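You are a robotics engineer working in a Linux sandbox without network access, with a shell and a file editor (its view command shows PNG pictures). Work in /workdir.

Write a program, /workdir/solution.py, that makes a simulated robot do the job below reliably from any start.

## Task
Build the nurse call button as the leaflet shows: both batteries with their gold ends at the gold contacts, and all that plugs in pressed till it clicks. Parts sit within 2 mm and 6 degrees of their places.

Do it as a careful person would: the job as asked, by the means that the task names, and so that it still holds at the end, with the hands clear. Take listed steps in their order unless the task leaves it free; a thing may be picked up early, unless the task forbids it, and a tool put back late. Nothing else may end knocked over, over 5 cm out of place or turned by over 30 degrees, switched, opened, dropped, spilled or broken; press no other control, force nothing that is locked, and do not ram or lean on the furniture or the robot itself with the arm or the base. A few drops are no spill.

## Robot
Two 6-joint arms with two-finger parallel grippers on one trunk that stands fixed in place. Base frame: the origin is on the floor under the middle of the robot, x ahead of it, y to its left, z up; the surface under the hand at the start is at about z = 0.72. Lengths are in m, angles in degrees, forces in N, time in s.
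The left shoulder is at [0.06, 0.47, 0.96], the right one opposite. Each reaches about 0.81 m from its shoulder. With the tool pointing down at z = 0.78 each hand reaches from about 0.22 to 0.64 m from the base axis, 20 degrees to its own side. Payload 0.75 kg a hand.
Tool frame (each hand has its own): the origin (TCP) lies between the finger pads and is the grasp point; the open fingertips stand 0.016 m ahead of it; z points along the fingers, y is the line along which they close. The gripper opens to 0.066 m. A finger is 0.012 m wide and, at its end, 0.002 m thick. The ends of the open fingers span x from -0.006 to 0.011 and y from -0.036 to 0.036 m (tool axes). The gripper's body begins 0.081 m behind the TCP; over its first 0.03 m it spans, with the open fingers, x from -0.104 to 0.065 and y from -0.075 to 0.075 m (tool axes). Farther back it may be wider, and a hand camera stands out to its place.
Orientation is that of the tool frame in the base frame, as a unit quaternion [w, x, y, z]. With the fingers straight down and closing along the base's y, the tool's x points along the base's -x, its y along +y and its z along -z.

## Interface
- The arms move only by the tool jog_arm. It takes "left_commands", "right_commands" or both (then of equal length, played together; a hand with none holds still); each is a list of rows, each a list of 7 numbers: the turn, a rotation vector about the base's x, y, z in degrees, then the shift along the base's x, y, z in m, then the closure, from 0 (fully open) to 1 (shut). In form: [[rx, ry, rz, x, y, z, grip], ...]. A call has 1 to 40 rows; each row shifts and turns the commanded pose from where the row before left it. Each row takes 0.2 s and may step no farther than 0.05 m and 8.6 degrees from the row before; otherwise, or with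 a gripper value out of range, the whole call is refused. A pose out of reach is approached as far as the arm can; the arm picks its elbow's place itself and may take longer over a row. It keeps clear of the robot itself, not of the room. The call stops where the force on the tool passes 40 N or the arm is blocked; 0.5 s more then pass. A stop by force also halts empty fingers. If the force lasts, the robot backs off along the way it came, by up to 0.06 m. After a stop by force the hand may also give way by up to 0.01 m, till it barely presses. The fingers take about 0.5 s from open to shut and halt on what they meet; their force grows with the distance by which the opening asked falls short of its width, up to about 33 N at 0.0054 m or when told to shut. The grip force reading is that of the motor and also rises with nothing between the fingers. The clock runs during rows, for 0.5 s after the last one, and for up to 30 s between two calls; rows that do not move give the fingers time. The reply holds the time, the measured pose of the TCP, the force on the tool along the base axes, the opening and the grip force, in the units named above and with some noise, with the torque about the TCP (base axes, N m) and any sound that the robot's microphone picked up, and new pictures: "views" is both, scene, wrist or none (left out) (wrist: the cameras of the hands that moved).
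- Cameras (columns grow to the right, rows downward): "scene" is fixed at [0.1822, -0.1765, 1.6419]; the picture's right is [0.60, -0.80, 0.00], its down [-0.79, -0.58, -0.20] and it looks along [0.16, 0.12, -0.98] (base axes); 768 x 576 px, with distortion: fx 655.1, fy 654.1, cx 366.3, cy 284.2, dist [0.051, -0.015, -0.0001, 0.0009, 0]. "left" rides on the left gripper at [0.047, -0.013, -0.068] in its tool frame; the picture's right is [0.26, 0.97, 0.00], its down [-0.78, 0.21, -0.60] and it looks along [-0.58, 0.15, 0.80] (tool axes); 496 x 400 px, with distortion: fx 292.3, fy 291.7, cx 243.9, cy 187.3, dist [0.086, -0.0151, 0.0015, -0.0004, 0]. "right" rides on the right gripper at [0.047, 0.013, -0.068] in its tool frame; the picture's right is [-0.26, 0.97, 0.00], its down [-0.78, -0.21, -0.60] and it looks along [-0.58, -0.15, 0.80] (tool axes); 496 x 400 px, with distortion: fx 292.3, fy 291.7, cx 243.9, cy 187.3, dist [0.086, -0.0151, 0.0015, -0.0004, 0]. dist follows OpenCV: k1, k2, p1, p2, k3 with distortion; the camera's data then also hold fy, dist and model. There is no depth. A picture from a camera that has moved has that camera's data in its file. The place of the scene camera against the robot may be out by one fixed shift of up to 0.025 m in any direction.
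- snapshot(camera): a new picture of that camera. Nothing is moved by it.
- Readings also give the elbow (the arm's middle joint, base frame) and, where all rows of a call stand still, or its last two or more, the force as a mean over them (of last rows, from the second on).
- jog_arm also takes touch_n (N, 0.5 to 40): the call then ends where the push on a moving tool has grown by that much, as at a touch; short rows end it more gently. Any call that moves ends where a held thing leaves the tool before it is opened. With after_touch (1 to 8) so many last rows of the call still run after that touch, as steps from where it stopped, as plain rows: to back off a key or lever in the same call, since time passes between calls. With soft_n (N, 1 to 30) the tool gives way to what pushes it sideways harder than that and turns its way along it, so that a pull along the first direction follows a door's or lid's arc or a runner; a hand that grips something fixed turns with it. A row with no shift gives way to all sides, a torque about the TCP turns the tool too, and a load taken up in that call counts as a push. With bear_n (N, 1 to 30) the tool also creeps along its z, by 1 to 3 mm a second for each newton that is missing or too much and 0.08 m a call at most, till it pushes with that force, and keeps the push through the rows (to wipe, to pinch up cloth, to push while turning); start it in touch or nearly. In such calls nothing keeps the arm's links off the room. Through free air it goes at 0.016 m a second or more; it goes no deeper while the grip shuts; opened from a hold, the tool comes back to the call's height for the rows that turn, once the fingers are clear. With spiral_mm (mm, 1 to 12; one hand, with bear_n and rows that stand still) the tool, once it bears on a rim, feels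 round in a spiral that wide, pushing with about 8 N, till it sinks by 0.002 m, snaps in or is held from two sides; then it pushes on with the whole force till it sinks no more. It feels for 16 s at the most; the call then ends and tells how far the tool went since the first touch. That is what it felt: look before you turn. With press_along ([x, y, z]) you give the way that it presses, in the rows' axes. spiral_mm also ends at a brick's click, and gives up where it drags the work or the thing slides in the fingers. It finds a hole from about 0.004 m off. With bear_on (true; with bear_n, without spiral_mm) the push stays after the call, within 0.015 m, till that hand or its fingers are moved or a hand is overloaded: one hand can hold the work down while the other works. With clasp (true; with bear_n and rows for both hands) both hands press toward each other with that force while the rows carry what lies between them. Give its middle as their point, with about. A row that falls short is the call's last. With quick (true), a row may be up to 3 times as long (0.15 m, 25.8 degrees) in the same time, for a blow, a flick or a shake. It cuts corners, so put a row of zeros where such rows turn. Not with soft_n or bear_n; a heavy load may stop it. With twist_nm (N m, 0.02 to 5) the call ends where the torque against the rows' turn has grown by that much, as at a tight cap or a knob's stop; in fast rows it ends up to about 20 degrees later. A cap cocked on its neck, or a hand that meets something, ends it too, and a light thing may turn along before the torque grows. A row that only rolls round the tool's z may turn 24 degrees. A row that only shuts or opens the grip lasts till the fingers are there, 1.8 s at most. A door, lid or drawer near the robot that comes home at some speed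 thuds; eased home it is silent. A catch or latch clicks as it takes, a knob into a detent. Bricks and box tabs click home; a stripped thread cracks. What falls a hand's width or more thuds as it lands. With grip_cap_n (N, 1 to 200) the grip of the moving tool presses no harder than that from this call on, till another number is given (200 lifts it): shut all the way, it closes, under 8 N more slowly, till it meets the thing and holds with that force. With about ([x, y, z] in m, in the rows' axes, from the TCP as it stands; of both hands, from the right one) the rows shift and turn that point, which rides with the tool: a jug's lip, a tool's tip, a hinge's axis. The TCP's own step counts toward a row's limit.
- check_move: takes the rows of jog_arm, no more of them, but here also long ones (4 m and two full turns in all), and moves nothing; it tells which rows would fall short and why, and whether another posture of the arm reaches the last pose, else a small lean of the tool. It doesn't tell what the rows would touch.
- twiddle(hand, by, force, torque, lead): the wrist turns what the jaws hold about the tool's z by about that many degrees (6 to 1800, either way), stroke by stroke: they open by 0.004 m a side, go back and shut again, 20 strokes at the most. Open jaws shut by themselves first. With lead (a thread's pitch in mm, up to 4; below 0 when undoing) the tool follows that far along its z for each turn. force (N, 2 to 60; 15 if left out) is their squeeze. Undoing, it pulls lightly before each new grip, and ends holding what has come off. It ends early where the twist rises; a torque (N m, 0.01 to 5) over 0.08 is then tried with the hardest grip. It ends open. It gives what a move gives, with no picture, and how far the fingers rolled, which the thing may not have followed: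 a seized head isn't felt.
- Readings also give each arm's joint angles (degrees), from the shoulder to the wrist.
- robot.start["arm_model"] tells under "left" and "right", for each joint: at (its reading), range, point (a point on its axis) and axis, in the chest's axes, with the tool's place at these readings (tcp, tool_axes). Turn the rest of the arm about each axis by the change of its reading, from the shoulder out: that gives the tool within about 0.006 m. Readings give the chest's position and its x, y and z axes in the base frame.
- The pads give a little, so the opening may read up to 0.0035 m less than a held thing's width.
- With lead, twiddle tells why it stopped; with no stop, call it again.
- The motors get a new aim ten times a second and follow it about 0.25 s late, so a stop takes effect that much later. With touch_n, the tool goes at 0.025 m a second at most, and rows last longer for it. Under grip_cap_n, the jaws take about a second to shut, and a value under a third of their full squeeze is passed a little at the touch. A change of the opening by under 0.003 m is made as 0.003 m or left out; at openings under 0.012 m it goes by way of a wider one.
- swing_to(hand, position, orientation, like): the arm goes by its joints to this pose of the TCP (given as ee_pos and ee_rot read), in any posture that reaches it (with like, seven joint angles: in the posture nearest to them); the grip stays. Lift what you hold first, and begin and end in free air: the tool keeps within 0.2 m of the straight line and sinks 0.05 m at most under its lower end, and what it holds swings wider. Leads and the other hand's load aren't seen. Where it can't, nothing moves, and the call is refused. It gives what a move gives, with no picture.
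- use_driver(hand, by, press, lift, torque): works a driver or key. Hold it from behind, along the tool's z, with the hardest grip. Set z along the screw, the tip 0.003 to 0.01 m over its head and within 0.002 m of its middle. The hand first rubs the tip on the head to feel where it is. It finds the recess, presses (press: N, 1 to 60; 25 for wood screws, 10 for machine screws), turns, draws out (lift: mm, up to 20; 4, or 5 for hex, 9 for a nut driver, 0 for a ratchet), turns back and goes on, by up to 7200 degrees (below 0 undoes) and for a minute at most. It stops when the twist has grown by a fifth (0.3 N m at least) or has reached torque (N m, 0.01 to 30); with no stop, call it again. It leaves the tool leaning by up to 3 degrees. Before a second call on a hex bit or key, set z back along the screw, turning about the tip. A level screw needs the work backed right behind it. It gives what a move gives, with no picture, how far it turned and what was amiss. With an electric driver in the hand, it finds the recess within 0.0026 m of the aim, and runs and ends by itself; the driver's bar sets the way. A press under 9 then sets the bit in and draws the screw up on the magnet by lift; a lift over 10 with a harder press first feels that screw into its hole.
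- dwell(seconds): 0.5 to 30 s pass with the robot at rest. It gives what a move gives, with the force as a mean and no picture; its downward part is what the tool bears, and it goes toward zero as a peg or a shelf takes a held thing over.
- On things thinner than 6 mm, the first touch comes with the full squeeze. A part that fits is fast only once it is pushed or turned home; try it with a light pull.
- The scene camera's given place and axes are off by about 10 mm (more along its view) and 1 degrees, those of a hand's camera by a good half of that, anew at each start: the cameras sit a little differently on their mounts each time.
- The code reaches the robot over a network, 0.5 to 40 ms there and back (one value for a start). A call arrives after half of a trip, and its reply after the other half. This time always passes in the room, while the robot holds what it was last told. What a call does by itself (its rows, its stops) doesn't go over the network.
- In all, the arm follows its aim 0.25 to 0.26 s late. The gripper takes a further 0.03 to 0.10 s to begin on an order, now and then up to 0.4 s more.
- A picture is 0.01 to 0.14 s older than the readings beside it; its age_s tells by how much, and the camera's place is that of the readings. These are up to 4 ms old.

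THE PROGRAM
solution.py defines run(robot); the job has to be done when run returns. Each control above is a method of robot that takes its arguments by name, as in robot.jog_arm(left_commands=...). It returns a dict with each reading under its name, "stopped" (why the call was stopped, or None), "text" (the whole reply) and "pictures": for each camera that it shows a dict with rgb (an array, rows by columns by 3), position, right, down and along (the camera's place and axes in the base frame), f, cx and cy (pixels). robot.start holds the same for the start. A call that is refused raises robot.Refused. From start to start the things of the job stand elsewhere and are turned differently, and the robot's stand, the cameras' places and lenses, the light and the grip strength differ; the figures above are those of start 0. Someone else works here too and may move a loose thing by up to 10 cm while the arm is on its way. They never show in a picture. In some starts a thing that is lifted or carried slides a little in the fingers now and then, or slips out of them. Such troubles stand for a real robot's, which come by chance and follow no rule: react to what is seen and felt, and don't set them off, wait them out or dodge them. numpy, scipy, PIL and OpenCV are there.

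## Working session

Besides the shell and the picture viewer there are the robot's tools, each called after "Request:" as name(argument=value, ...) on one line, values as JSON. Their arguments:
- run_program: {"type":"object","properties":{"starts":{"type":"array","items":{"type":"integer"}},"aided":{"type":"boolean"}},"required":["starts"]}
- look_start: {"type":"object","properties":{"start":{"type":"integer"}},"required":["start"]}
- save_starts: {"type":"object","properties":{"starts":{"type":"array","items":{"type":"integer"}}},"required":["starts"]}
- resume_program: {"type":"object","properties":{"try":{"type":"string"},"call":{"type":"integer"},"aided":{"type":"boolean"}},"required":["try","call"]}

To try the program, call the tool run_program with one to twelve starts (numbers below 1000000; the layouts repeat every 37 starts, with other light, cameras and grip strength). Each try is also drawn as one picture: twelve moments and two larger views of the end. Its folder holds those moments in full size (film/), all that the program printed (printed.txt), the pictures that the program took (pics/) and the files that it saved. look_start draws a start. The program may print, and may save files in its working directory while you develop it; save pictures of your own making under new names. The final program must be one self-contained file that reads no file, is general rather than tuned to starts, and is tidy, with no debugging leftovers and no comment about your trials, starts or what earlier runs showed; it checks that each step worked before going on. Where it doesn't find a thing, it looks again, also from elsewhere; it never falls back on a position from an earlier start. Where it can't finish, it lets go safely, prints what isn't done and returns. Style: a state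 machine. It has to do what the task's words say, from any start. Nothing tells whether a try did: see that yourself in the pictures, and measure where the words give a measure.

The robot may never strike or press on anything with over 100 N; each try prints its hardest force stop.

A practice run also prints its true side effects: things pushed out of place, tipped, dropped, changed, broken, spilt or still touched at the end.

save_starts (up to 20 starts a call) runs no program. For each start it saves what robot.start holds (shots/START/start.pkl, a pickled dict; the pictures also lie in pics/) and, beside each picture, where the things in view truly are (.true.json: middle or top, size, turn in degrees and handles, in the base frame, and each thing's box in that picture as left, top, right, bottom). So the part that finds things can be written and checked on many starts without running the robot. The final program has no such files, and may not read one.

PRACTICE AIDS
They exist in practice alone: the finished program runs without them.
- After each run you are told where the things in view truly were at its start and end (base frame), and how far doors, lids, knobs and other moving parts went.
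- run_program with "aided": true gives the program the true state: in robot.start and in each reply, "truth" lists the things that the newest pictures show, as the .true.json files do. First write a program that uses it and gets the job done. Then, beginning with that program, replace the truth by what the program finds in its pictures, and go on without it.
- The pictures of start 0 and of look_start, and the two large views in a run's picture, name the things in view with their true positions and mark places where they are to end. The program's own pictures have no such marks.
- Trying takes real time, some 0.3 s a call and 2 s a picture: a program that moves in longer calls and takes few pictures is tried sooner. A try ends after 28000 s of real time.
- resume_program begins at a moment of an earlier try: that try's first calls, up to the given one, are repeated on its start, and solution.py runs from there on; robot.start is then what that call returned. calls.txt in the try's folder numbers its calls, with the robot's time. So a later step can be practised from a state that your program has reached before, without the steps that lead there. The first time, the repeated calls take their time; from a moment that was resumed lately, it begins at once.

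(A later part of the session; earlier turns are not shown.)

```bash
cd /workdir && awk '$1>=1067 && $1<=1540' runs/046_start175/log.txt | grep -v "work board\| back \|board ok\|settle\|battery ok\|id[0-9]* [^b]" | awk '/push/{printf "%s:%s ",$3,$0~/\[/?substr($0,index($0,"["),16):""; next}{print}' | cut -c1-260 | head -90
```

```text
1067 - decide battery left #502 cpu 305 U[51.9 12.6 16.6] tilt 0 yaw -1 | err [-1.1  0.6  0.6] tilt 105 yaw -1 [ 1.1  0.6  0.2 -1.1] 
1067 == next_part battery left #502 cpu 305   
1067 - examine battery left #502 cpu 305   
1070     id168 battery [102] merit 1.51 odd 0.00 sure 0 U[ 171.4 -178.3    3.3] tilt 1 yaw 59 | err [ 0.4 -0.3 -3.7] tilt 9 yaw 59 0.8s
1093     id169 battery [102, 103, 104] merit 1.41 odd 0.00 sure 0 U[ 170.2 -180.1    5.5] tilt 0 yaw 60 | err [-0.8 -2.1 -1.5] tilt 9 yaw 59 2.8s
1093 - decide battery right #510 cpu 310 U[ 169.9 -180.6    4.6] tilt 1 yaw 60 | err [-1.1 -2.6 -2.4] tilt 9 yaw 59 [204.8 -11.1   0.6  59.6] 
1093 - plan battery right #510 cpu 310   
1093    plan rw14:1>10t10 lw14:18>27t20 cost 11.1 2.7s
1093 - pick battery right #510 cpu 313   
1124 - deliver battery right #524 cpu 313 U[ 172.2 -183.7   33.1] tilt 1 yaw 60 | err [-0.8 -1.7 -1.9] tilt 10 yaw 60  [ 1.2  0.  -1.4] [-0.3 -0.4 -0. ]
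1124    plan held>10t10 lw14:18>27t20 cost 10.8 2.0s
1124 - set_down battery right #525 cpu 315   [ 1.5 -0.1 -2.1] [-0.3 -0.5  0.4]
2:[ 0.4 -1.5  1.1] None:[ 0.9 -0.6  0.8] 1144 - examine battery right #537 cpu 316   
1146     id170 battery [109] merit 1.05 odd 0.00 sure 1 U[ 114.4 -133.8    5.8] tilt 0 yaw 16 | err [-1.6  0.2 -1.2] tilt 9 yaw 15 1.2s
1174     id171 battery [109, 110, 111] merit 1.22 odd 0.00 sure 1 U[ 113.8 -134.4    5.5] tilt 1 yaw 15 | err [-2.2 -0.4 -1.5] tilt 9 yaw 15 2.7s
1174 - decide battery right #545 cpu 323 U[ 113.4 -134.4    5.3] tilt 1 yaw 15 | err [-2.6 -0.4 -1.7] tilt 9 yaw 15 [136.1 -10.5   1.1  15.2] 
1174 - plan battery right #545 cpu 323   
1174    plan lw14:19>27t20 cost 8.7 2.1s
1174 - pick battery left #545 cpu 325   
1203 - deliver battery left #556 cpu 326 U[ 110.1 -139.3   28.7] tilt 0 yaw 15 | err [-1.9 -0.3 -2.3] tilt 18 yaw 14  [-0.6  0.   0.1] [-0.2 -0.6 -0. ]
1203    plan held>27t20 cost 6.0 0.2s
1203 - approach battery left #557 cpu 326   [-0.3  0.4  0.1] [-0.3 -0.7  0.1]
1208 - insert battery left #561 cpu 327   [ 0.1  0.4 -0.3] [-0.2  0.3  0.2]
4:[0.6 0.9 3.7] [- 8:[-0.7  1.4  3.2] 12:[-0.5  1.2  1.9] 16:[-1.2  1.7  0.6] 19:[-0.9  1.8 -0. ] 22:[-0.8  1.7 -0.4] 25:[-0.8  1.9 -0.6] 27:[-0.7  1.9 -0.7] None:[-1.   1.4 -0.2] 1242 - check battery left #587 cpu 328   
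1243 - decide battery left #589 cpu 329 U[ 52.2 -12.3  16. ] tilt 0 yaw -0 | err [-0.8  0.7 -2. ] tilt 35 yaw 1 [ 0.8 -0.   0.5 -0. ] 
1243 - press battery left #589 cpu 329   
1256    #593 None snap []
5:[0.9 0.7 2.7] [  10:[-0.6  1.4  1.8] 15:[-0.9  1.6  1.5] 19:[-1.4  1.7  1.2] 1268    #603 stopped in row 4 (left hand): the force on the tool passed its limit at 40 N (the readings are from after the stop); the commanded pose is now the measured one None []
23:[-2.1  0.7  1.1] 1271 - check battery left #605 cpu 329   
1273 - decide battery left #607 cpu 330 U[ 52.  -12.3  16.6] tilt 1 yaw 0 | err [-1.  -0.3  0.6] tilt 60 yaw 1 [1.1 0.6 1.3 0.1] 
1273 - press battery left #607 cpu 330   
1279    v121 circuit board BAD 36/52 s6.1 [ 0.2 -2.  -0.4] [-0.1  0.  -0. ]
5:[ 1.6 -0.1  2.6] 10:[1.6 0.2 2.1] [- 15:[1.9 0.3 1.9] [- 19:[3.3 0.5 1.4] [- 23:[3.6 0.8 1.5] [- 26:[3.6 0.9 1.5] [- 29:[4.1 1.1 1.1] [- 32:[4.1 1.2 1.1] [- None:[3.3 0.8 1.8] [- 1303 - check battery left #629 cpu 330   
1306 - decide battery left #631 cpu 331 U[ 51.9 -12.3  16.8] tilt 3 yaw 0 | err [-1.1 -0.3  0.8] tilt 47 yaw 1 [1.1 0.8 2.7 0.3] 
1306 - press battery left #631 cpu 331   
1318    v123 circuit board BAD 9/9 s0.8 [ 0.  -0.3 -0. ] [ 0.  -0.  -0.1]
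5:[ 0.8 -0.3  1.7] 10:[1.1 2.2 0.8] [  15:[1.6 2.5 0.4] [  19:[1.8 2.5 0.3] [  23:[2.2 2.5 0.2] [  26:[1.9 2.5 0.1] [  29:[ 2.1  2.4 -0. ] 32:[ 2.2  2.3 -0.4] None:[2.1 1.2 0.6] [  1339 - check battery left #650 cpu 331   
1340 - decide battery left #652 cpu 332 U[ 51.9 -12.2  16.8] tilt 2 yaw -1 | err [-1.1 -0.2  0.8] tilt 60 yaw 0 [ 1.1  0.8  1.7 -0.6] 
1340 - press battery left #652 cpu 332   
5:[2.8 2.5 2.2] [  10:[2.9 2.4 2. ] [- 15:[3.1 2.4 1.8] [- 19:[3.4 2.3 1.5] [- 23:[3.7 2.3 1.4] [- 26:[10.5 11.8 -3.2] 29:[10.7 11.7 -3.3] 32:[10.9 11.6 -3.6] None:[11.9 11.  -4.3] 1375 - check battery left #672 cpu 332   
1377 - decide battery left #674 cpu 333 U[ 52.2 -13.   15.1] tilt 2 yaw -1 | err [-0.8  0.  -0.9] tilt 18 yaw 0 [ 0.9 -0.9  2.1 -0.5] 
1377 == next_part battery left #674 cpu 333   
1377 - inspect circuit board left #674 cpu 333   
1380 - decide circuit board left #676 cpu 333 U[-29.4  -0.4  14.1] tilt 0 yaw -0 | err [-0.4 -0.4  0.1] tilt 0 yaw 0 [ 0.5  0.1  0.5 -0. ] 
1380 == next_part circuit board left #676 cpu 333   
1380 - inspect buzzer left #676 cpu 333   
1382    v128 buzzer ok 36/42 s2.0 [-0.8 -0.   0.4] [-0.2  2.5  0.1]
1382 - decide buzzer left #678 cpu 334 U[-40.4  -0.8  18.5] tilt 2 yaw 0 | err [-0.4 -0.8 -0.5] tilt 1 yaw 156 [0.8 0.4 1.8 0. ] 
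1382 == next_part buzzer left #678 cpu 334   
1382 - inspect lamp left #678 cpu 334   
1385    v129 lamp ok 58/70 s3.0 [0.4 0.9 1.6] [ 3.4 -0.4  0.8]
1385 - decide lamp left #680 cpu 335 U[-64.8  -0.1  20.6] tilt 4 yaw 1 | err [-0.8 -0.1  0.6] tilt 1 yaw -110 [0.9 1.1 3.  0. ] 
1385 == next_part lamp left #680 cpu 335   
1385 - inspect radio left #680 cpu 335   
1389    v130 radio ok 41/48 s1.9 [0.1 0.4 1.7] [-0.2  0.5  3.2]
1389 - decide radio left #682 cpu 335 U[10.7 -5.3 19.5] tilt 1 yaw 3 | err [-0.3 -0.3  0.5] tilt 0 yaw 4 [0.4 1.5 0.3 3.2] 
1389 == next_part radio left #682 cpu 335   
1389 - inspect switch left #682 cpu 335   
1391    v131 switch ok 46/49 s1.8 [ 0.4 -0.   0.4] [-1.1 -2.4 -0.2]
1391 - decide switch left #684 cpu 336 U[-12.5  -0.3  19.5] tilt 3 yaw -0 | err [-0.5 -0.3 -0.5] tilt 2 yaw -90 [ 0.4  0.4  2.3 -0.2] 
1391 == next_part switch left #684 cpu 336   
1391 - inspect battery left #684 cpu 336   
1394 - decide battery left #686 cpu 337 U[52.  12.6 16.4] tilt 0 yaw -1 | err [-1.  -0.4  0.4] tilt 105 yaw -1 [ 1.   0.4  0.3 -1.4] 
1394 == next_part battery left #686 cpu 337   
1394 - inspect battery left #686 cpu 337   
1396 - decide battery left #688 cpu 337 U[ 51.9 -12.9  16.6] tilt 2 yaw -0 | err [-1.1  0.1  0.6] tilt 18 yaw 0 [ 1.1  0.6  2.2 -0. ] 
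1396 - press battery left #688 cpu 337   
5:[ 1.  -0.1  1.6] 10:[1.1 0.1 1.2] [- 15:[1.4 0.1 1.1] [- 19:[1.9 0.5 1. ] [- 23:[2.2 0.4 0.7] [- 26:[2.7 0.3 0.5] [- 29:[2.4 0.6 0.7] [- 32:[2.6 0.7 0.7] [- None:[2.4 0.2 1.1] [- 1423 - check battery left #708 cpu 338   
1425    v135 circuit board BAD 18/40 s2.2 [ 0.3 -2.  -0.1] [-0.1 -0.   0. ]
1425 - decide battery left #710 cpu 338 U[ 52.  -12.3  16.9] tilt 0 yaw -1 | err [-1.  -0.3  0.9] tilt 9 yaw -1 [ 1.   0.9  0.1 -1.2] 
1425 - press battery left #710 cpu 338   
5:[ 0.4 -1.   2.4] 10:[ 0.7 -0.4  2.3] 15:[ 0.9 -0.4  2.1] 19:[ 1.1 -0.2  1.6] 23:[ 1.5 -0.2  1.4] 26:[ 1.7 -0.3  1.5] 29:[3.8 1.  1.5] [- 32:[3.9 1.2 1.4] [- None:[3.8 0.6 1.8] [- 1456 - check battery left #733 cpu 338   
1458 - decide battery left #735 cpu 339 U[ 51.9 -12.3  16.8] tilt 2 yaw -1 | err [-1.1 -0.3  0.8] tilt 8 yaw 0 [ 1.2  0.8  2.3 -0.8] 
1458 - press battery left #735 cpu 339   
1470    v138 circuit board BAD 9/9 s0.3 [-0. -0. -0.] [ 0.   0.  -0.1]
5:[ 1.3 -0.5  1.5] 10:[ 2.5 -0.8  1.1] 15:[ 2.5 -0.7  1.1] 19:[ 2.6 -0.7  0.9] 23:[ 2.9 -0.8  0.6] 26:[ 2.8 -0.8  0.6] 29:[ 3.  -1.   0.1] 32:[ 2.8 -1.1  0.2] None:[ 0.7 -2.8  1.2] 1490 - check battery left #753 cpu 339   
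1492 - decide battery left #755 cpu 340 U[ 51.9 -12.3  16.6] tilt 2 yaw -1 | err [-1.1 -0.3  0.6] tilt 8 yaw -1 [ 1.1  0.6  2.4 -0.6] 
1492 - press battery left #755 cpu 340   
5:[-0.5 -1.7  2.6] 10:[ 0.2 -1.7  2.2] 15:[ 2.4 -1.3  1.7] 19:[ 2.5 -1.1  1.8] 23:[ 2.6 -1.   1.8] 26:[ 2.8 -0.9  1.7] 29:[ 2.9 -1.2  1.6] 32:[ 3.  -1.1  1.5] None:[ 2.8 -1.7  2. ] 1532 - check battery left #780 cpu 340   
1534 - decide battery left #782 cpu 340 U[ 51.9 -12.2  17. ] tilt 2 yaw -1 | err [-1.1  0.8  1. ] tilt 8 yaw -1 [ 1.2  1.   2.1 -1.3] 
1534 == next_part battery left #782 cpu 340   
1534 - examine cover left #782 cpu 340   
```

```bash
cd /workdir && awk '$1>=1740 && $1<=3752' runs/046_start175/log.txt | grep -B3 -A2 "circuit board" | cut -c1-150 | tail -24; sed -n 589,596p runs/046_start175/calls.txt | cut -c1-200; awk '$1>=1243 && $1<=1262' runs/046_start175/log.txt | cut -c1-140; awk '$1>=1590 && $1<=1736' runs/046_start175/log.txt | grep -v "work board\| back \|board ok" | cut -c1-140 | head -40
```

```text
3714    v399 cover ok 114/116 s0.4 [ 0.1 -0.1 -0.1] [-0. -0. -0.]
3714    v399 key ok 90/90 s0.5 [-0.1  0.  -0. ] [ 0.3  0.3 -0.1]
3714 - withdraw key left #2240 cpu 520   [ 0.6 -0.1 -1.6] [ 1.3 -3.3  0.7]
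3715    v400 circuit board ok 58/64 s0.9 [-0.2  0.  -0.1] [-0.   0.   0.1]
3715    v400 cover ok 136/140 s0.4 [-0.1 -0.  -0. ] [0. 0. 0.]
3715    v400 key ok 90/90 s0.2 [-0.  0. -0.] [ 0.2  0.1 -0.2]
3715 - deliver key left #2242 cpu 520 U[-14.6  -4.2  44.1] tilt 1 yaw -105 | err [ 0.4  0.8 -1.9] tilt 178 yaw -17  [ 0.6 -0.1 -1.6] [ 1.4 -3.4  0.9]
3715    v401 circuit board ok 57/65 s0.5 [-0.1  0.1 -0. ] [-0.   0.   0.1]
3715    v401 cover ok 136/141 s0.3 [-0. -0. -0.] [0. 0. 0.]
3715    v401 key ok 90/90 s0.2 [-0.  0. -0.] [ 0.1  0.  -0.1]
3715    plan held>22 cost 4.3 0.2s
3715 - approach key left #2243 cpu 520   [ 0.6 -0.1 -1.5] [ 1.5 -3.5  1. ]
3717    v402 work board ok 10/10 s0.3 [ 0.2 -0.  -0.1] [-0.  -0.  -0.1]
3717    v402 circuit board ok 60/64 s0.6 [0.2 0.2 0.1] [ 0. -0. -0.]
3717    v402 cover ok 129/135 s0.7 [ 0.1 -0.1 -0.1] [ 0.  0. -0.]
3717    v402 key ok 90/90 s0.1 [0. 0. 0.] [ 0.1  0.1 -0. ]
3719    v403 circuit board ok 56/66 s1.4 [0.  0.1 0. ] [ 0.1 -0.  -0.2]
3719    v403 cover ok 141/146 s0.8 [ 0.1 -0.1  0.2] [-0.   0.   0.1]
3719    v403 key ok 90/90 s0.3 [-0.   0.   0.1] [ 0.2  0.  -0.1]
--
3751    v407 key ok 90/108 s0.5 [ 0.1 -0.3  0.4] [-0.1 -0.1 -0. ]
3751 - decide key left #2261 cpu 529 U[-150.4 -122.3    6.8] tilt 0 yaw 90 | err [ 0.6  0.7 -1.2] tilt 180 yaw 148 [184.8 -28.8   0.3  -0. ] 
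3751 == next_part key left #2261 cpu 529   
3751 - inspect circuit board left #2261 cpu 529   
589 1242.6 s snapshot
590 1252.1 s jog_arm
591 1254.6 s jog_arm
592 1254.6 s snapshot
593 1256.0 s jog_arm
594 1257.2 s jog_arm
595 1258.3 s jog_arm
596 1259.5 s jog_arm
1243    v118 work board ok 167/184 s1.2 [-0.4  0.1  0.1] [ 0.2 -0.1 -0. ]
1243    v118 back ok 248/331 s1.1 [-0.1 -0.1 -0.4] [-0.   0.1 -0. ]
1243    v118 circuit board ok 175/216 s2.6 [ 0.  -0.6 -0.5] [-0.2  0.1  0.1]
1243    v118 battery ok 88/115 s1.5 [ 0.2  0.9 -0. ] [ 0.5  0.  -0. ]
1243 - decide battery left #589 cpu 329 U[ 52.2 -12.3  16. ] tilt 0 yaw -0 | err [-0.8  0.7 -2. ] tilt 35 yaw 1 [ 0.8 -0.   0.5 -0. ] 
1243 - press battery left #589 cpu 329   
1255    v119 work board ok 79/79 s0.3 [-0.1  0.   0.1] [ 0.  -0.  -0.1]
1255    v119 back ok 108/147 s0.3 [0.  0.1 0. ] [ 0.  0. -0.]
1255    v119 circuit board ok 53/65 s2.0 [-0.1 -0.5 -0.2] [-0.   0.  -0.2]
1256    #593 None snap []
1258    settle [ -0.7  -0.1 -12.9] -> [ 0.3  0.3 -1.6] [ 0.1  0.1 -0.1] 3
1600    v148 cover ok 134/197 s0.6 [-0.   0.1  0. ] [0.1 0.3 0.1]
1602    v149 cover ok 153/197 s0.5 [-0.1 -0.  -0. ] [-0.   0.2  0. ]
1602 - insert cover left #810 cpu 348   [-0.8  0.1  0.5] [-1.2 -0.1 -0.8]
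1616    settle [ 0.5 -1.4  2.1] -> [-3.4 -0.9 -0.8] [-0.3  1.1  0.6] 12
1616 PRINT Setback: the cover cannot be lined up with its place.
1616 - recover cover left #822 cpu 348   [-0.8  0.1  0.5] [-1.2 -0.1 -0.8]
1617 - deliver cover left #823 cpu 348 U[ 0.1  5.4 50.6] tilt 1 yaw -1 | err [ 0.1  0.4 -2.4] tilt 2 yaw -1  [-0.8  0.1  0.5] [-1.2 -0.1 -0.
1617    v150 cover ok 147/196 s4.1 [-0.1 -1.   1.4] [-2.3  0.1 -0.1]
1617    plan held>25 cost 3.5 0.2s
1617 - approach cover left #824 cpu 348   [-0.5  0.1  0.6] [-1.3  2.1 -0.8]
1619    v151 cover ok 130/196 s0.6 [ 0.  -0.   0.3] [-0.3 -0.   0. ]
1621    v152 cover ok 151/196 s0.2 [ 0. -0.  0.] [-0.  -0.1  0. ]
1621 - put_away cover left #828 cpu 349   [-0.5  0.1  0.5] [-1.2  2.5 -0.8]
1621 - set_down cover left #828 cpu 349   [-0.5  0.1  0.5] [-1.2  2.5 -0.8]
1626    v153 cover ok 176/196 s0.3 [ 0.   0.1 -0. ] [-0.   0.  -0.1]
1632    settle [-3.4 -0.5 -7.6] -> [-0.6  0.9 -0.2] [-0.3 -0.3 -0.1] 5
1633      push 2 [-1.3  0.2  0.6] [ 0.6  0.9 -0.1] F [-5.6 -0.2  4.5] gap 57.2
1635      push None [ 2.9  0.3 -0. ] [ 0.5 -0.3 -1. ] F [-9.6  1.2  2.4] gap 57.2
1640 - examine cover left #840 cpu 350   
1643     id175 cover [154] merit 1.47 odd 0.00 sure 1 U[-186.4  -77.8   12.9] tilt 0 yaw -46 | err [-0.4  0.2 -0.1] tilt 0 yaw -46 1.3s
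1643    v154 cover ok 204/206 s0.3 [-0.1 -0.   0.2] [-0.1  0.1 -0. ]
1643 - decide cover left #842 cpu 352 U[-186.5  -77.8   13. ] tilt 0 yaw -46 | err [-0.5  0.2  0. ] tilt 0 yaw -46 [202.1  -5.    0.5 -46.5]
1643 == next_part cover left #842 cpu 352   
1643 - inspect circuit board left #842 cpu 352   
1648 - decide circuit board left #844 cpu 352 U[-29.1  -0.1  14.4] tilt 1 yaw 0 | err [-0.1  0.9  0.4] tilt 0 yaw 0 [0.2 0.4 0.7 0.2] 
1648 == next_part circuit board left #844 cpu 352   
1648 - examine cover left #844 cpu 352   
1651     id176 cover [156] merit 1.51 odd 0.00 sure 0 U[-186.7  -77.    12.1] tilt 1 yaw -46 | err [-0.7  1.  -0.9] tilt 0 yaw -46 1.1s
1664     id177 cover [156, 157, 158] merit 1.52 odd 0.00 sure 1 U[-186.9  -77.    12.7] tilt 0 yaw -46 | err [-0.9  1.  -0.3] tilt 0 yaw -46
1664    v158 cover ok 220/223 s0.4 [ 0.1  0.1 -0.2] [-0.   0.1 -0. ]
1664 - decide cover left #850 cpu 358 U[-187.   -76.8   12.5] tilt 0 yaw -46 | err [-1.   1.2 -0.5] tilt 0 yaw -46 [202.2  -5.5   0.4 -46.3]
1664 - plan cover left #850 cpu 358   
1664    plan lw58:27>27 cost 9.3 0.3s
1664 - pick cover left #850 cpu 358   
1671    v159 cover ok 168/189 s1.7 [-0.3 -1.5 -0.2] [-0.1 -0.2  0.2]
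1672    v160 cover ok 194/206 s1.2 [-0.2 -0.  -0. ] [ 0.1 -0.3 -0.1]
1676    settle [-3.3  0.4 -1.9] -> [ 0.6 -0.9  0.3] [-0.6 -0.5  0.3] 3
1683    settle [-1.3  0.8  1.1] -> [-0.2  0.7  1.6] [0.2 0.  0.4] 5
1687 - deliver cover left #865 cpu 358 U[-188.4  -77.9   41.1] tilt 0 yaw -47 | err [-0.4  1.1 -0.9] tilt 1 yaw -46  [-0.1 -0.  -0.9] [-0.  
1687    v161 cover ok 154/199 s2.3 [-0.8 -0.8  2.4] [-0.7  1.4  0.1]
```

```bash
cd /workdir && ls src && wc -l src/*.py && cat src/k_job.py
```

```text
a_base.py
b_shapes.py
c_models.py
d_view.py
e_belief.py
f_arm.py
g_parts.py
h_scene.py
i_find.py
j_plan.py
k_job.py
    76 src/a_base.py
   179 src/b_shapes.py
    90 src/c_models.py
   211 src/d_view.py
    62 src/e_belief.py
   267 src/f_arm.py
   115 src/g_parts.py
   152 src/h_scene.py
   338 src/i_find.py
   313 src/j_plan.py
   499 src/k_job.py
  2302 total


# ---------------------------------------------------------------- the job

MOST_SETBACKS, MOST_MISSES, MOST_TOUCHES = 30, 3, 4
GRIP_FORCES, FINGERTIP_FORCES = (4, 8, 12, 16, 19, 22, 25, 27), (5, 10, 15, 19, 23, 26, 29, 32)
# Where a part is aimed after one miss and the next, in the tool's axes; a hand's camera judges x least well.
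AIMS = np.array([(-0.9, 0, 0), (0.9, 0, 0), (0, 0.9, 0), (0, -0.9, 0), (-1.6, 0, 0), (1.6, 0, 0)]) * MM


def insertion_failed(trail):
    """Whether more force has stopped bringing a part deeper although it is not in, or the fingers slip past it."""
    heights = trail[:, 2]
    on_rim = len(heights) > 3 and heights[-3] - heights[-1] < 0.5 * MM and heights[-1] > 1.5 * MM
    return on_rim or heights[-1] < -4 * MM


def press_failed(trail):
    """Whether the fingertips stay too high for a part that is in its place, or have come down beside it."""
    return len(trail) > 3 and trail[-1, 2] > 5.5 * MM or len(trail) > 0 and trail[-1, 2] < -4.5 * MM


class Job:
    """The state machine. Each state is a method that returns the next one; any Trouble leads to `recover`."""

    def __init__(self, robot):
        self.rig = Rig(robot)
        self.scene, self.random, self.aims = Scene(self.rig), np.random.default_rng(0), itertools.cycle(AIMS)
        self.arm, self.part, self.cover = self.rig.arms[0], self.scene.mat, self.scene.parts[-1].host
        self.grip = self.roll = self.origin = self.target = self.aim = None
        self.relays = self.misses = self.touches = self.doubt = 0
        self.surveyed = self.closing = self.perched = False

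    def run(self):
        state = self.get_ready
        while state and self.part.setbacks <= MOST_SETBACKS:
            try:
                state = state()
            except Trouble as trouble:
                print(f"Setback: {trouble}.")
                self.part.setbacks += 1
                if isinstance(trouble, Slip):
                    self.lose()
                state = self.recover
        self.finish()

    # ---- states

    def get_ready(self):
        for arm in self.rig.arms:
            self.scene.view(arm, self.rig.robot.start["pictures"][arm.side])
        return self.find_board

    def find_board(self):
        """Looks from above; failing that, again with the arms drawn back, and then with the hands' cameras."""
        camera = ("scene", "scene", "left", "right")[self.part.setbacks % 4]
        for arm in self.rig.arms if self.part.setbacks else ():
            arm.anchor(parking(arm))
        mat = find_work_board(View(self.rig.call("snapshot", camera=camera)["pictures"][camera]))
        if mat is None:
            raise Trouble(f"the {camera} camera does not show the work board")
        self.scene.begin(mat)
        return self.survey

    def survey(self):
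        """Each hand looks over its half of the work board, which also shows how its joint readings err."""
        scene, votes = self.scene, 0
        for arm, side in zip(self.rig.arms, (-1, 1)):
            tied = 0
            for x, y, distance in ((0.2, -0.05, 0.29), (0.1, -0.11, 0.24), (0.02, 0, 0.19)):
                view = self.observe(apply(scene.pose(scene.mat), (side * x, y, 0)), distance, arms=[arm], tries=30)
                if view.tied:
                    tied, votes = tied + 1, votes + leaflet_votes(scene, view)
                    place_leaflet(scene, votes)
                    review(scene, view)
            if not tied:
                raise Trouble(f"the {arm.side} hand does not find the work board")
        self.surveyed = True
        return self.next_part

    def next_part(self):
        """Searches once for each part that has not shown yet, so that the hands keep clear of it; after that takes
        up the part whose turn it is. Before the cover goes on, all that it will hide is inspected."""
        unsought = [part for part in self.scene.parts if not part.known and not part.sought]
        if self.due() is self.cover and not self.closing:
            self.closing = True
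            self.doubt_what_is_under(self.cover)
        part = max(unsought, key=lambda part: part.radius, default=self.due())
        if part is None:
            return None
        if part is not self.part or part.doubted:
            self.part, self.relays, self.touches, self.perched = part, 0, 0, False
        if part.clicked or part.seated or part.known and self.stands_in_place():
            part.seated = part.doubted = False
            return self.inspect
        return self.examine if part.known else self.search

    def search(self):
        """Looks where the part has been least looked for, then follows up its best likeness."""
        scene, part = self.scene, self.part
        grid = apply(scene.pose(scene.mat), FIELD_GRID[5::10, 5::10]).reshape(-1, 3)
        part.unseen, part.sought = np.ones(len(grid)) * part.unseen / np.mean(part.unseen), True
        if part.sure:
            part.unseen += 8 * np.exp(-(norm(grid - scene.centre(part)) / 0.1) ** 2)
            part.sure = False
        for _ in range(3):
            if best_lead(scene, part, PROMISING) is not None:
                break
            best = (np.exp(-(norm(grid[:, None] - grid) / 0.07) ** 2) @ part.unseen).argmax()
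            view = self.observe(grid[best], 0.2, self.askew(0.25))
            missed = np.clip((norm(grid - view.camera[:3, 3]) / 0.33) ** 6, 0.03, 0.8)
            part.unseen *= np.where(view.sees(grid, scene.bodies(), 30), missed, 1)
            part.unseen[norm(grid - grid[best]) < 0.04] *= 0.3
            review(scene, view)
            if part.known:
                return self.next_part
        lead = best_lead(scene, part)
        if lead is None:
            part.missed_at.clear()
            raise Trouble(f"the {part.name} is nowhere to be seen")
        scene.put(part, lead, spread(3, 5))
        return self.examine

    def examine(self):
        """Looks at the part from nearby, and from two more sides where its attitude is not plain."""
        scene, part = self.scene, self.part
        spot, distance = scene.centre(part), 0.118 + 1.5 * part.radius
        slant = 0.45 if vain_looks(part, spot) else 0.12 * min(part.setbacks, 3)
        views = [self.observe(spot, distance, self.askew(slant))]
        part.known = locate(scene, part, views, spot, FAINT)
        T = scene.pose(part)
        if part.known and (part.shiny or not part.sure or tilt(T) > 20 * DEG):
            lying = 20 * DEG < tilt(T) < 160 * DEG
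            axis = np.cross(UP, T[:3, 1]) + 0.1 * T[:3, 2] if part.shiny else T[:3, 2 if lying else 0]
            aside = 0.85 * unit(axis * (1, 1, 0))
            views += [self.observe(scene.centre(part), distance, way) for way in (UP - aside, UP + aside)]
            part.known = locate(scene, part, views, scene.centre(part), CONFIRMED)
        if not part.known:
            part.missed_at.append(np.array([spot, scene.centre(part)]))
            review(scene, views[0])
            raise Trouble(f"the {part.name} is not where it was")
        scene.track(views[-1], part)
        self.remember()
        review(scene, views[0], part)
        return self.decide

    def decide(self):
        """Is the part home, in its place but askew or not yet pushed home, or still to be fetched?"""
        part = self.part
        aside, height, lean, turn = self.offset()
        part.clicked &= aside < 6 * MM
        if part.clicked:
            part.seated = abs(turn) < 3.2 * DEG or not part.topples or self.touches >= 3
        elif part is not self.due():
            return self.next_part
        elif not part.clicks:
            part.seated = self.rests_in_place()
        elif aside < 3 * MM and height < part.entry and lean < 22 * DEG and abs(turn) < 15 * DEG and not self.perched:
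            if self.touches < MOST_TOUCHES:
                return self.press
            part.seated = height < 2 * MM
            part.setbacks += 2
        if not part.seated:
            return self.plan
        part.doubted, part.setbacks = False, 0
        return self.next_part

    def plan(self):
        """Chooses hand and grip: straight to the part's place, or by way of rests where it can be taken anew."""
        part = self.part
        self.doubt = 0 if part.clicked else 2.5 * (not part.flat) + 5 * self.perched
        self.aim, self.misses, self.perched = np.zeros(3), 0, False
        self.touches = self.touches + 1 if part.clicked else 0
        plan = self.best_plan()
        if not plan.steps:
            raise Trouble(f"no hand can take the {part.name} as it lies")
        self.arm, self.grip, self.scene.belief.value[part], self.roll = plan.step(0)
        return self.pick

    def pick(self):
        scene, part, arm, grip = self.scene, self.part, self.arm, self.grip

        def above(height):
            return raised(scene.pose(part) @ grip.tool @ self.roll, height)

        top = apply(scene.pose(part), part.points)[:, 2].max() - apply(above(0), FINGERTIP)[2]
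        arm.opening = WIDEST
        travel(scene, arm, above(top + 0.035))
        self.watch()
        arm.opening = widest(scene, part, grip, above(0), (7, 5, 3.5))
        arm.move(above(top + 0.007))
        self.watch()
        arm.settle(above(top + 0.003), 0.9 * MM)
        arm.move(above(0), 0.004)
        if norm(arm.settle(above(0), 0.6 * MM, 9, 0.5)) > 3 * MM:
            raise Trouble(f"the fingers do not get round the {part.name}")
        arm.grip(max(grip.width - 7 * MM, 0))
        self.origin = inv(scene.pose(scene.mat)) @ scene.pose(part)
        scene.take(arm, part, grip)
        if not self.holding():
            self.release()
            raise Trouble(f"the fingers did not close on the {part.name} as they should")
        if part.clicked:
            return self.straighten
        if part.topples and self.stands_in_place():
            return self.withdraw
        arm.rise(0.03)
        return self.deliver

    def straighten(self):
        """Turns a part that has clicked in askew, without lifting it."""
        scene, part = self.scene, self.part
        straight = nudge(scene.pose(part), np.r_[0, 0, 0, -UP * self.offset()[3]])
        try:
            self.arm.move(straight @ inv(scene.belief.value[part]))
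        finally:
            self.release()
        return self.check

    def deliver(self):
        """Chooses where the part goes, as it now sits in the hand."""
        scene, part, hold = self.scene, self.part, copy.copy(self.grip)
        if not self.watch() or self.misses >= MOST_MISSES:
            self.doubt = np.inf
        hold.tool = inv(scene.belief.value[part])
        plan = self.best_plan((self.arm, hold))
        if not plan.steps:
            return self.put_away
        *_, place, play = plan.step(1)
        if len(plan.steps) == 2:
            self.target = inv(scene.seat(part)) @ place
            return self.approach
        self.target = inv(scene.pose(scene.mat)) @ place @ hold.tool @ play @ inv(hold.tool)
        self.target[2, 3] -= apply(self.target, part.points)[:, 2].min()
        return self.set_down

    def put_away(self):
        """Chooses any free place for the held part, or else the one that it came from."""
        place = let_down(self.scene, self.arm, self.part, gaping(self.grip, 1.5 * MM))
        self.target = self.origin if place is None else inv(self.scene.pose(self.scene.mat)) @ place
        return self.set_down

    def set_down(self):
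        scene, arm = self.scene, self.arm

        def above(height):
            return raised(scene.pose(scene.mat) @ self.target, height) @ inv(scene.belief.value[self.part])

        travel(scene, arm, above(0.015))
        self.watch()
        if norm(arm.settle(above(0.004), MM, 5, 0.5)) > 5 * MM and self.part.setbacks < MOST_SETBACKS:
            raise Trouble(f"the {self.part.name} cannot be brought down there")
        arm.press(above(0), 0, (2,), lambda trail: False)
        self.release()
        self.relays += 1
        self.part.setbacks += 1
        return self.examine

    def approach(self):
        part = self.part
        travel(self.scene, self.arm, self.over_place(part.entry + 0.028))
        self.watch()
        self.arm.move(self.over_place(part.entry + 0.005), 0.006)
        return self.insert if self.watch() and part is self.due() or not self.misses else self.put_away

    def insert(self):
        """Lines the part up with its place and pushes it in, starting again where the arm strays on the way down.
        A cover that has come down lightly is on the back, even if the fingers have slid on it since."""
        part, arm = self.part, self.arm
        over, depth = self.over_place(part.entry + 2 * MM), min(part.entry - 2.5 * MM, 3.5 * MM) * part.clicks
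        forces = (3, 6) if not part.clicks else GRIP_FORCES[:5] if part.topples else GRIP_FORCES

        def strayed(trail):
            return len(trail) == 1 and norm(trail[0, :2]) > 1.3 * MM and trail[0, 2] > part.entry - 1.5 * MM

        for spare in (2, 1, 0):
            if norm(gap(over, arm.tool())[3:]) > 8 * DEG or norm(arm.settle(over, 0.35 * MM)[:2]) > 2.5 * MM:
                self.misses += 1
                raise Trouble(f"the {part.name} cannot be lined up with its place")
            trail = self.push(self.over_place(0), depth, forces,
                              lambda trail: spare and strayed(trail) or insertion_failed(trail))
            if not strayed(trail):
                break
        if not part.clicked and not (part is self.cover and (trail[:4, 2] < part.steady - MM).any()):
            felt = len(trail) > 0 and -3 * MM < trail[-1, 2] < part.steady - MM
            if not (self.stands_in_place() if self.watch() else felt) and self.due() is not part.host:
                return self.withdraw
        self.release()
        return self.check

    def withdraw(self):
        """Draws the part back out, to be aimed anew. One that has wedged brings its host along, and is left in it."""
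        part, arm, down = self.part, self.arm, self.arm.tool()
        arm.rise(np.clip(part.entry + 0.005 - self.offset()[1], 0.005, 0.02))
        if self.watch() and self.stands_in_place() or self.due() is part.host:
            arm.move(down, 0.004)
            self.release()
            return self.check
        self.aim, self.misses = next(self.aims), self.misses + 1
        if self.misses >= MOST_MISSES:
            self.doubt_what_is_under(part)
            raise Trouble(f"the {part.name} does not go in")
        return self.deliver

    def press(self):
        """Pushes the part home with the fingertips."""
        scene, part = self.scene, self.part
        touches = presses(part, (0.1, 0.55, -0.45)[self.touches % 3] * part.radius * (not part.topples))
        tools, bodies = scene.seat(part) @ touches, scene.obstacles(part)
        (index, _), arm = min(((best_pose(arm, tools, part.straddle, bodies, aslant(part, tools), 200), arm)
                               for arm in self.rig.arms), key=lambda option: option[0][1])
        self.touches += 1
        if index is None:
            raise Trouble(f"no hand can press the {part.name}")
        height = max(self.offset()[1], 0)
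        self.arm, arm.opening = arm, part.straddle
        travel(scene, arm, raised(tools[index], height + 0.018))
        scene.look(arm)
        T = scene.seat(part) @ touches[index]
        arm.settle(raised(T, height + 0.006), 0.6 * MM)
        self.perched = press_failed(self.push(T, height, FINGERTIP_FORCES, press_failed)) and not part.clicked
        arm.rise(0.03)
        if self.perched:
            scene.put(part, raised(scene.seat(part), part.entry), spread(1.5, 4), part.host)
            raise Trouble(f"the {part.name} does not stand as it should to be pushed home")
        return self.check

    def check(self):
        """Looks whether the part that the hand has just left sits in its place."""
        self.arm.grip(WIDEST, 0.03)
        self.expect_in_place()
        seen = self.seen_in_place(self.scene.look(self.arm))
        fine = self.part.clicked or (self.stands_in_place() if self.part.clicks else self.rests_in_place())
        return self.decide if seen and fine else self.inspect

    def inspect(self):
        """The same from above, and for a second opinion from two opposite sides. A part that has clicked in stays
        with its host, so where it does not show, it is the host that is in doubt."""
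        scene, part = self.scene, self.part
        self.expect_in_place()
        spot, distance, axis = scene.centre(part), 0.11 + part.radius, scene.seat(part)[:3, 0]
        if self.seen_in_place(self.observe(spot, distance)) and (part.clicks or self.rests_in_place()):
            return self.decide
        self.expect_in_place()
        seen = any([self.seen_in_place(self.observe(spot, distance, UP + side * axis)) for side in (-0.5, 0.5)])
        if part.clicked and not seen:
            self.expect_in_place()
            part.host.doubted = True
        return self.decide if seen or part.clicked else self.examine

    def recover(self):
        """Gets the hand clear of the work and takes the job up again."""
        if not self.surveyed:
            return self.find_board
        arm = self.arm
        if arm.held and arm.held.clicked:
            self.scene.let_go(arm.held)
        if not arm.held and arm.opening < arm.gap - 2 * MM:
            arm.grip(min(arm.gap + 6 * MM, WIDEST))
        low = self.scene.pose(self.scene.mat)[2, 3] + 0.06 - apply(arm.tool(), FINGERTIP)[2]
        if low > 0:
            arm.rise(min(low, 0.015) if arm.held else low)
        return self.deliver if arm.held else self.next_part

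    def finish(self):
        """Puts down what is still held, takes the hands clear and tells what has been done."""
        for step in (self.empty_hand, *[functools.partial(park, self.scene, arm) for arm in self.rig.arms]):
            for _ in range(3 * self.surveyed):
                try:
                    step()
                    break
                except Trouble as trouble:
                    print(f"Setback: {trouble}.")
        left = [part.name for part in self.scene.parts if not part.seated]
        silent = [part.name for part in self.scene.parts if part.seated and part.clicks and not part.clicked]
        print(f"Not done: {', '.join(left)} not fitted." if left else "The call button is built.")
        if silent:
            print(f"Not sure: no click was heard from {', '.join(silent)}.")

    # ---- steps that the states share

    def observe(self, spot, distance, direction=UP, arms=None, tries=4):
        self.arm, tool = vantage(self.scene, arms or self.rig.arms, spot, distance, direction)
        self.arm.opening = WIDEST
        travel(self.scene, self.arm, tool)
        return self.scene.survey(self.arm, tries)

    def best_plan(self, held=None):
        luck = functools.partial(self.random.exponential, 0.4 * min(self.part.setbacks, 5))
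        return Plan(self.scene, self.part, luck, 2 + 2 * self.relays, self.doubt, held)

    def askew(self, amount):
        return UP + self.random.normal(0, amount, 3) * (1, 1, 0)

    def watch(self):
        """Looks where the part is now, before the fingers or between them; returns whether that shows."""
        scene, part = self.scene, self.part
        if part.holder and not self.holding(4 * MM):
            raise Slip(f"the {part.name} is no longer in the hand")
        view = scene.look(self.arm)
        wide = (4, 0.65 if part.holder else 0.5, False)
        for amount, least, glare in ((0.7, 0.6, False), (0, 0.85, True), (0, 0.4, False), wide):
            if part.holder:
                scene.slide(part, amount)
            else:
                scene.belief.loosen(part, spread((amount, amount, amount / 3), (0, 0, amount)))
            if scene.track(view, part, 10, least, glare).good:
                return True
        if not part.holder:
            raise Trouble(f"the {part.name} is not where it was")
        return False

    def expect_in_place(self):
        scene, part = self.scene, self.part
        home = part.clicked or not part.clicks
        height = 0 if home else np.clip(self.offset()[1], 0, part.entry)
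        noise = spread((0.6, 0.6, 1 if part.clicked else 2), (1.5, 1.5, 4) if home else 3)
        scene.put(part, raised(scene.seat(part), height), noise, part.host)
        part.flat = part.sure = False

    def seen_in_place(self, view):
        part = self.part
        result = self.scene.track(view, part, 10)
        return result.good and (part.clicked or not part.clicks or result.support > 0.7 and self.offset()[1] > -2 * MM)

    def stands_in_place(self):
        """Whether the part is far enough in its place to stay there by itself."""
        part, (aside, height, lean, _) = self.part, self.offset()
        near = aside < (2.2 if part.topples and height > part.steady - 1.5 * MM else 3.2) * MM
        return near and -7 * MM < height < part.steady and lean < (15 if part.clicks else 3) * DEG

    def rests_in_place(self):
        """Whether a part that does not click lies as it should."""
        aside, height, lean, turn = self.offset()
        return aside < 1.6 * MM and height < 2 * MM and max(lean, abs(turn)) < 4 * DEG

    def due(self):
        """The first part in the leaflet's order that is not known to be home."""
        return next((part for part in self.scene.parts if part.doubted or not part.seated), None)

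    def doubt_what_is_under(self, part):
        parts = self.scene.parts
        for other in parts[:parts.index(part)] if part is self.cover else [part.host]:
            other.doubted = True

    def holding(self, tolerance=2.2 * MM):
        return abs(self.arm.gap + 1.1 * MM - self.grip.width) < tolerance

    def offset(self):
        """How far the part is beside and above its place, and how far it leans and is turned from it."""
        part, T = self.part, self.scene.pose(self.part)
        seats = self.scene.seat(part) @ part.alike
        seat = seats[np.argmax((seats[:, :3, :3] * T[:3, :3]).sum((1, 2)))]
        shift = apply(T - seat, part.centre * (not part.topples))
        turn = seat[:3, :3].T @ gap(T, seat)[3:]
        if len(part.alike) > 4:
            turn -= unit(rotvec(part.alike[1])) * (unit(rotvec(part.alike[1])) @ turn)
        turn = seat[:3, :3] @ turn
        return norm(shift[:2]), shift[2], norm(turn[:2]), turn[2]

    def over_place(self, height):
        """The tool's pose that holds the part so high over its place."""
        scene, part = self.scene, self.part
        return raised(scene.seat(part) @ self.target, height) @ inv(scene.belief.value[part]) @ pose(self.aim)

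    def push(self, T, height, forces, stuck):
        """Pushes from that height over T until there is a click or the fingertips' trail shows them to be `stuck`."""
        clicks, play = self.rig.clicks, 0 if self.part.topples else 1.5 * MM
        try:
            return self.arm.press(T, height, forces, lambda trail: self.rig.clicks > clicks or stuck(trail), play)
        finally:
            self.part.clicked |= self.rig.clicks > clicks
            self.scene.jostle()

    def remember(self):
        """Keeps where the part now lies as the one lead to it, should a later picture miss it."""
        self.part.leads, self.part.missed_at = [(SURE, self.scene.pose(self.part))], []

    def release(self):
        self.scene.let_go(self.part)
        self.remember()
        self.arm.grip(widest(self.scene, self.part, self.grip, self.arm.tool(), (8, 6, 4.5, 3.5, 2.5)))
        self.arm.rise(0.032)

    def lose(self):
        """Takes a part that has left the fingers to lie below them."""
        scene, part = self.scene, self.part
        centre, turn = scene.centre(part), scene.pose(part)[:3, :3]
        centre[2] = min(centre[2], Ground(scene, part).rest(part, centre, turn)[0])
        scene.put(part, pose(centre - turn @ part.centre, turn), spread(5, 5))
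        self.remember()

    def empty_hand(self):
        if self.arm.held:
            self.put_away()()


def run(robot):
    Job(robot).run()
```

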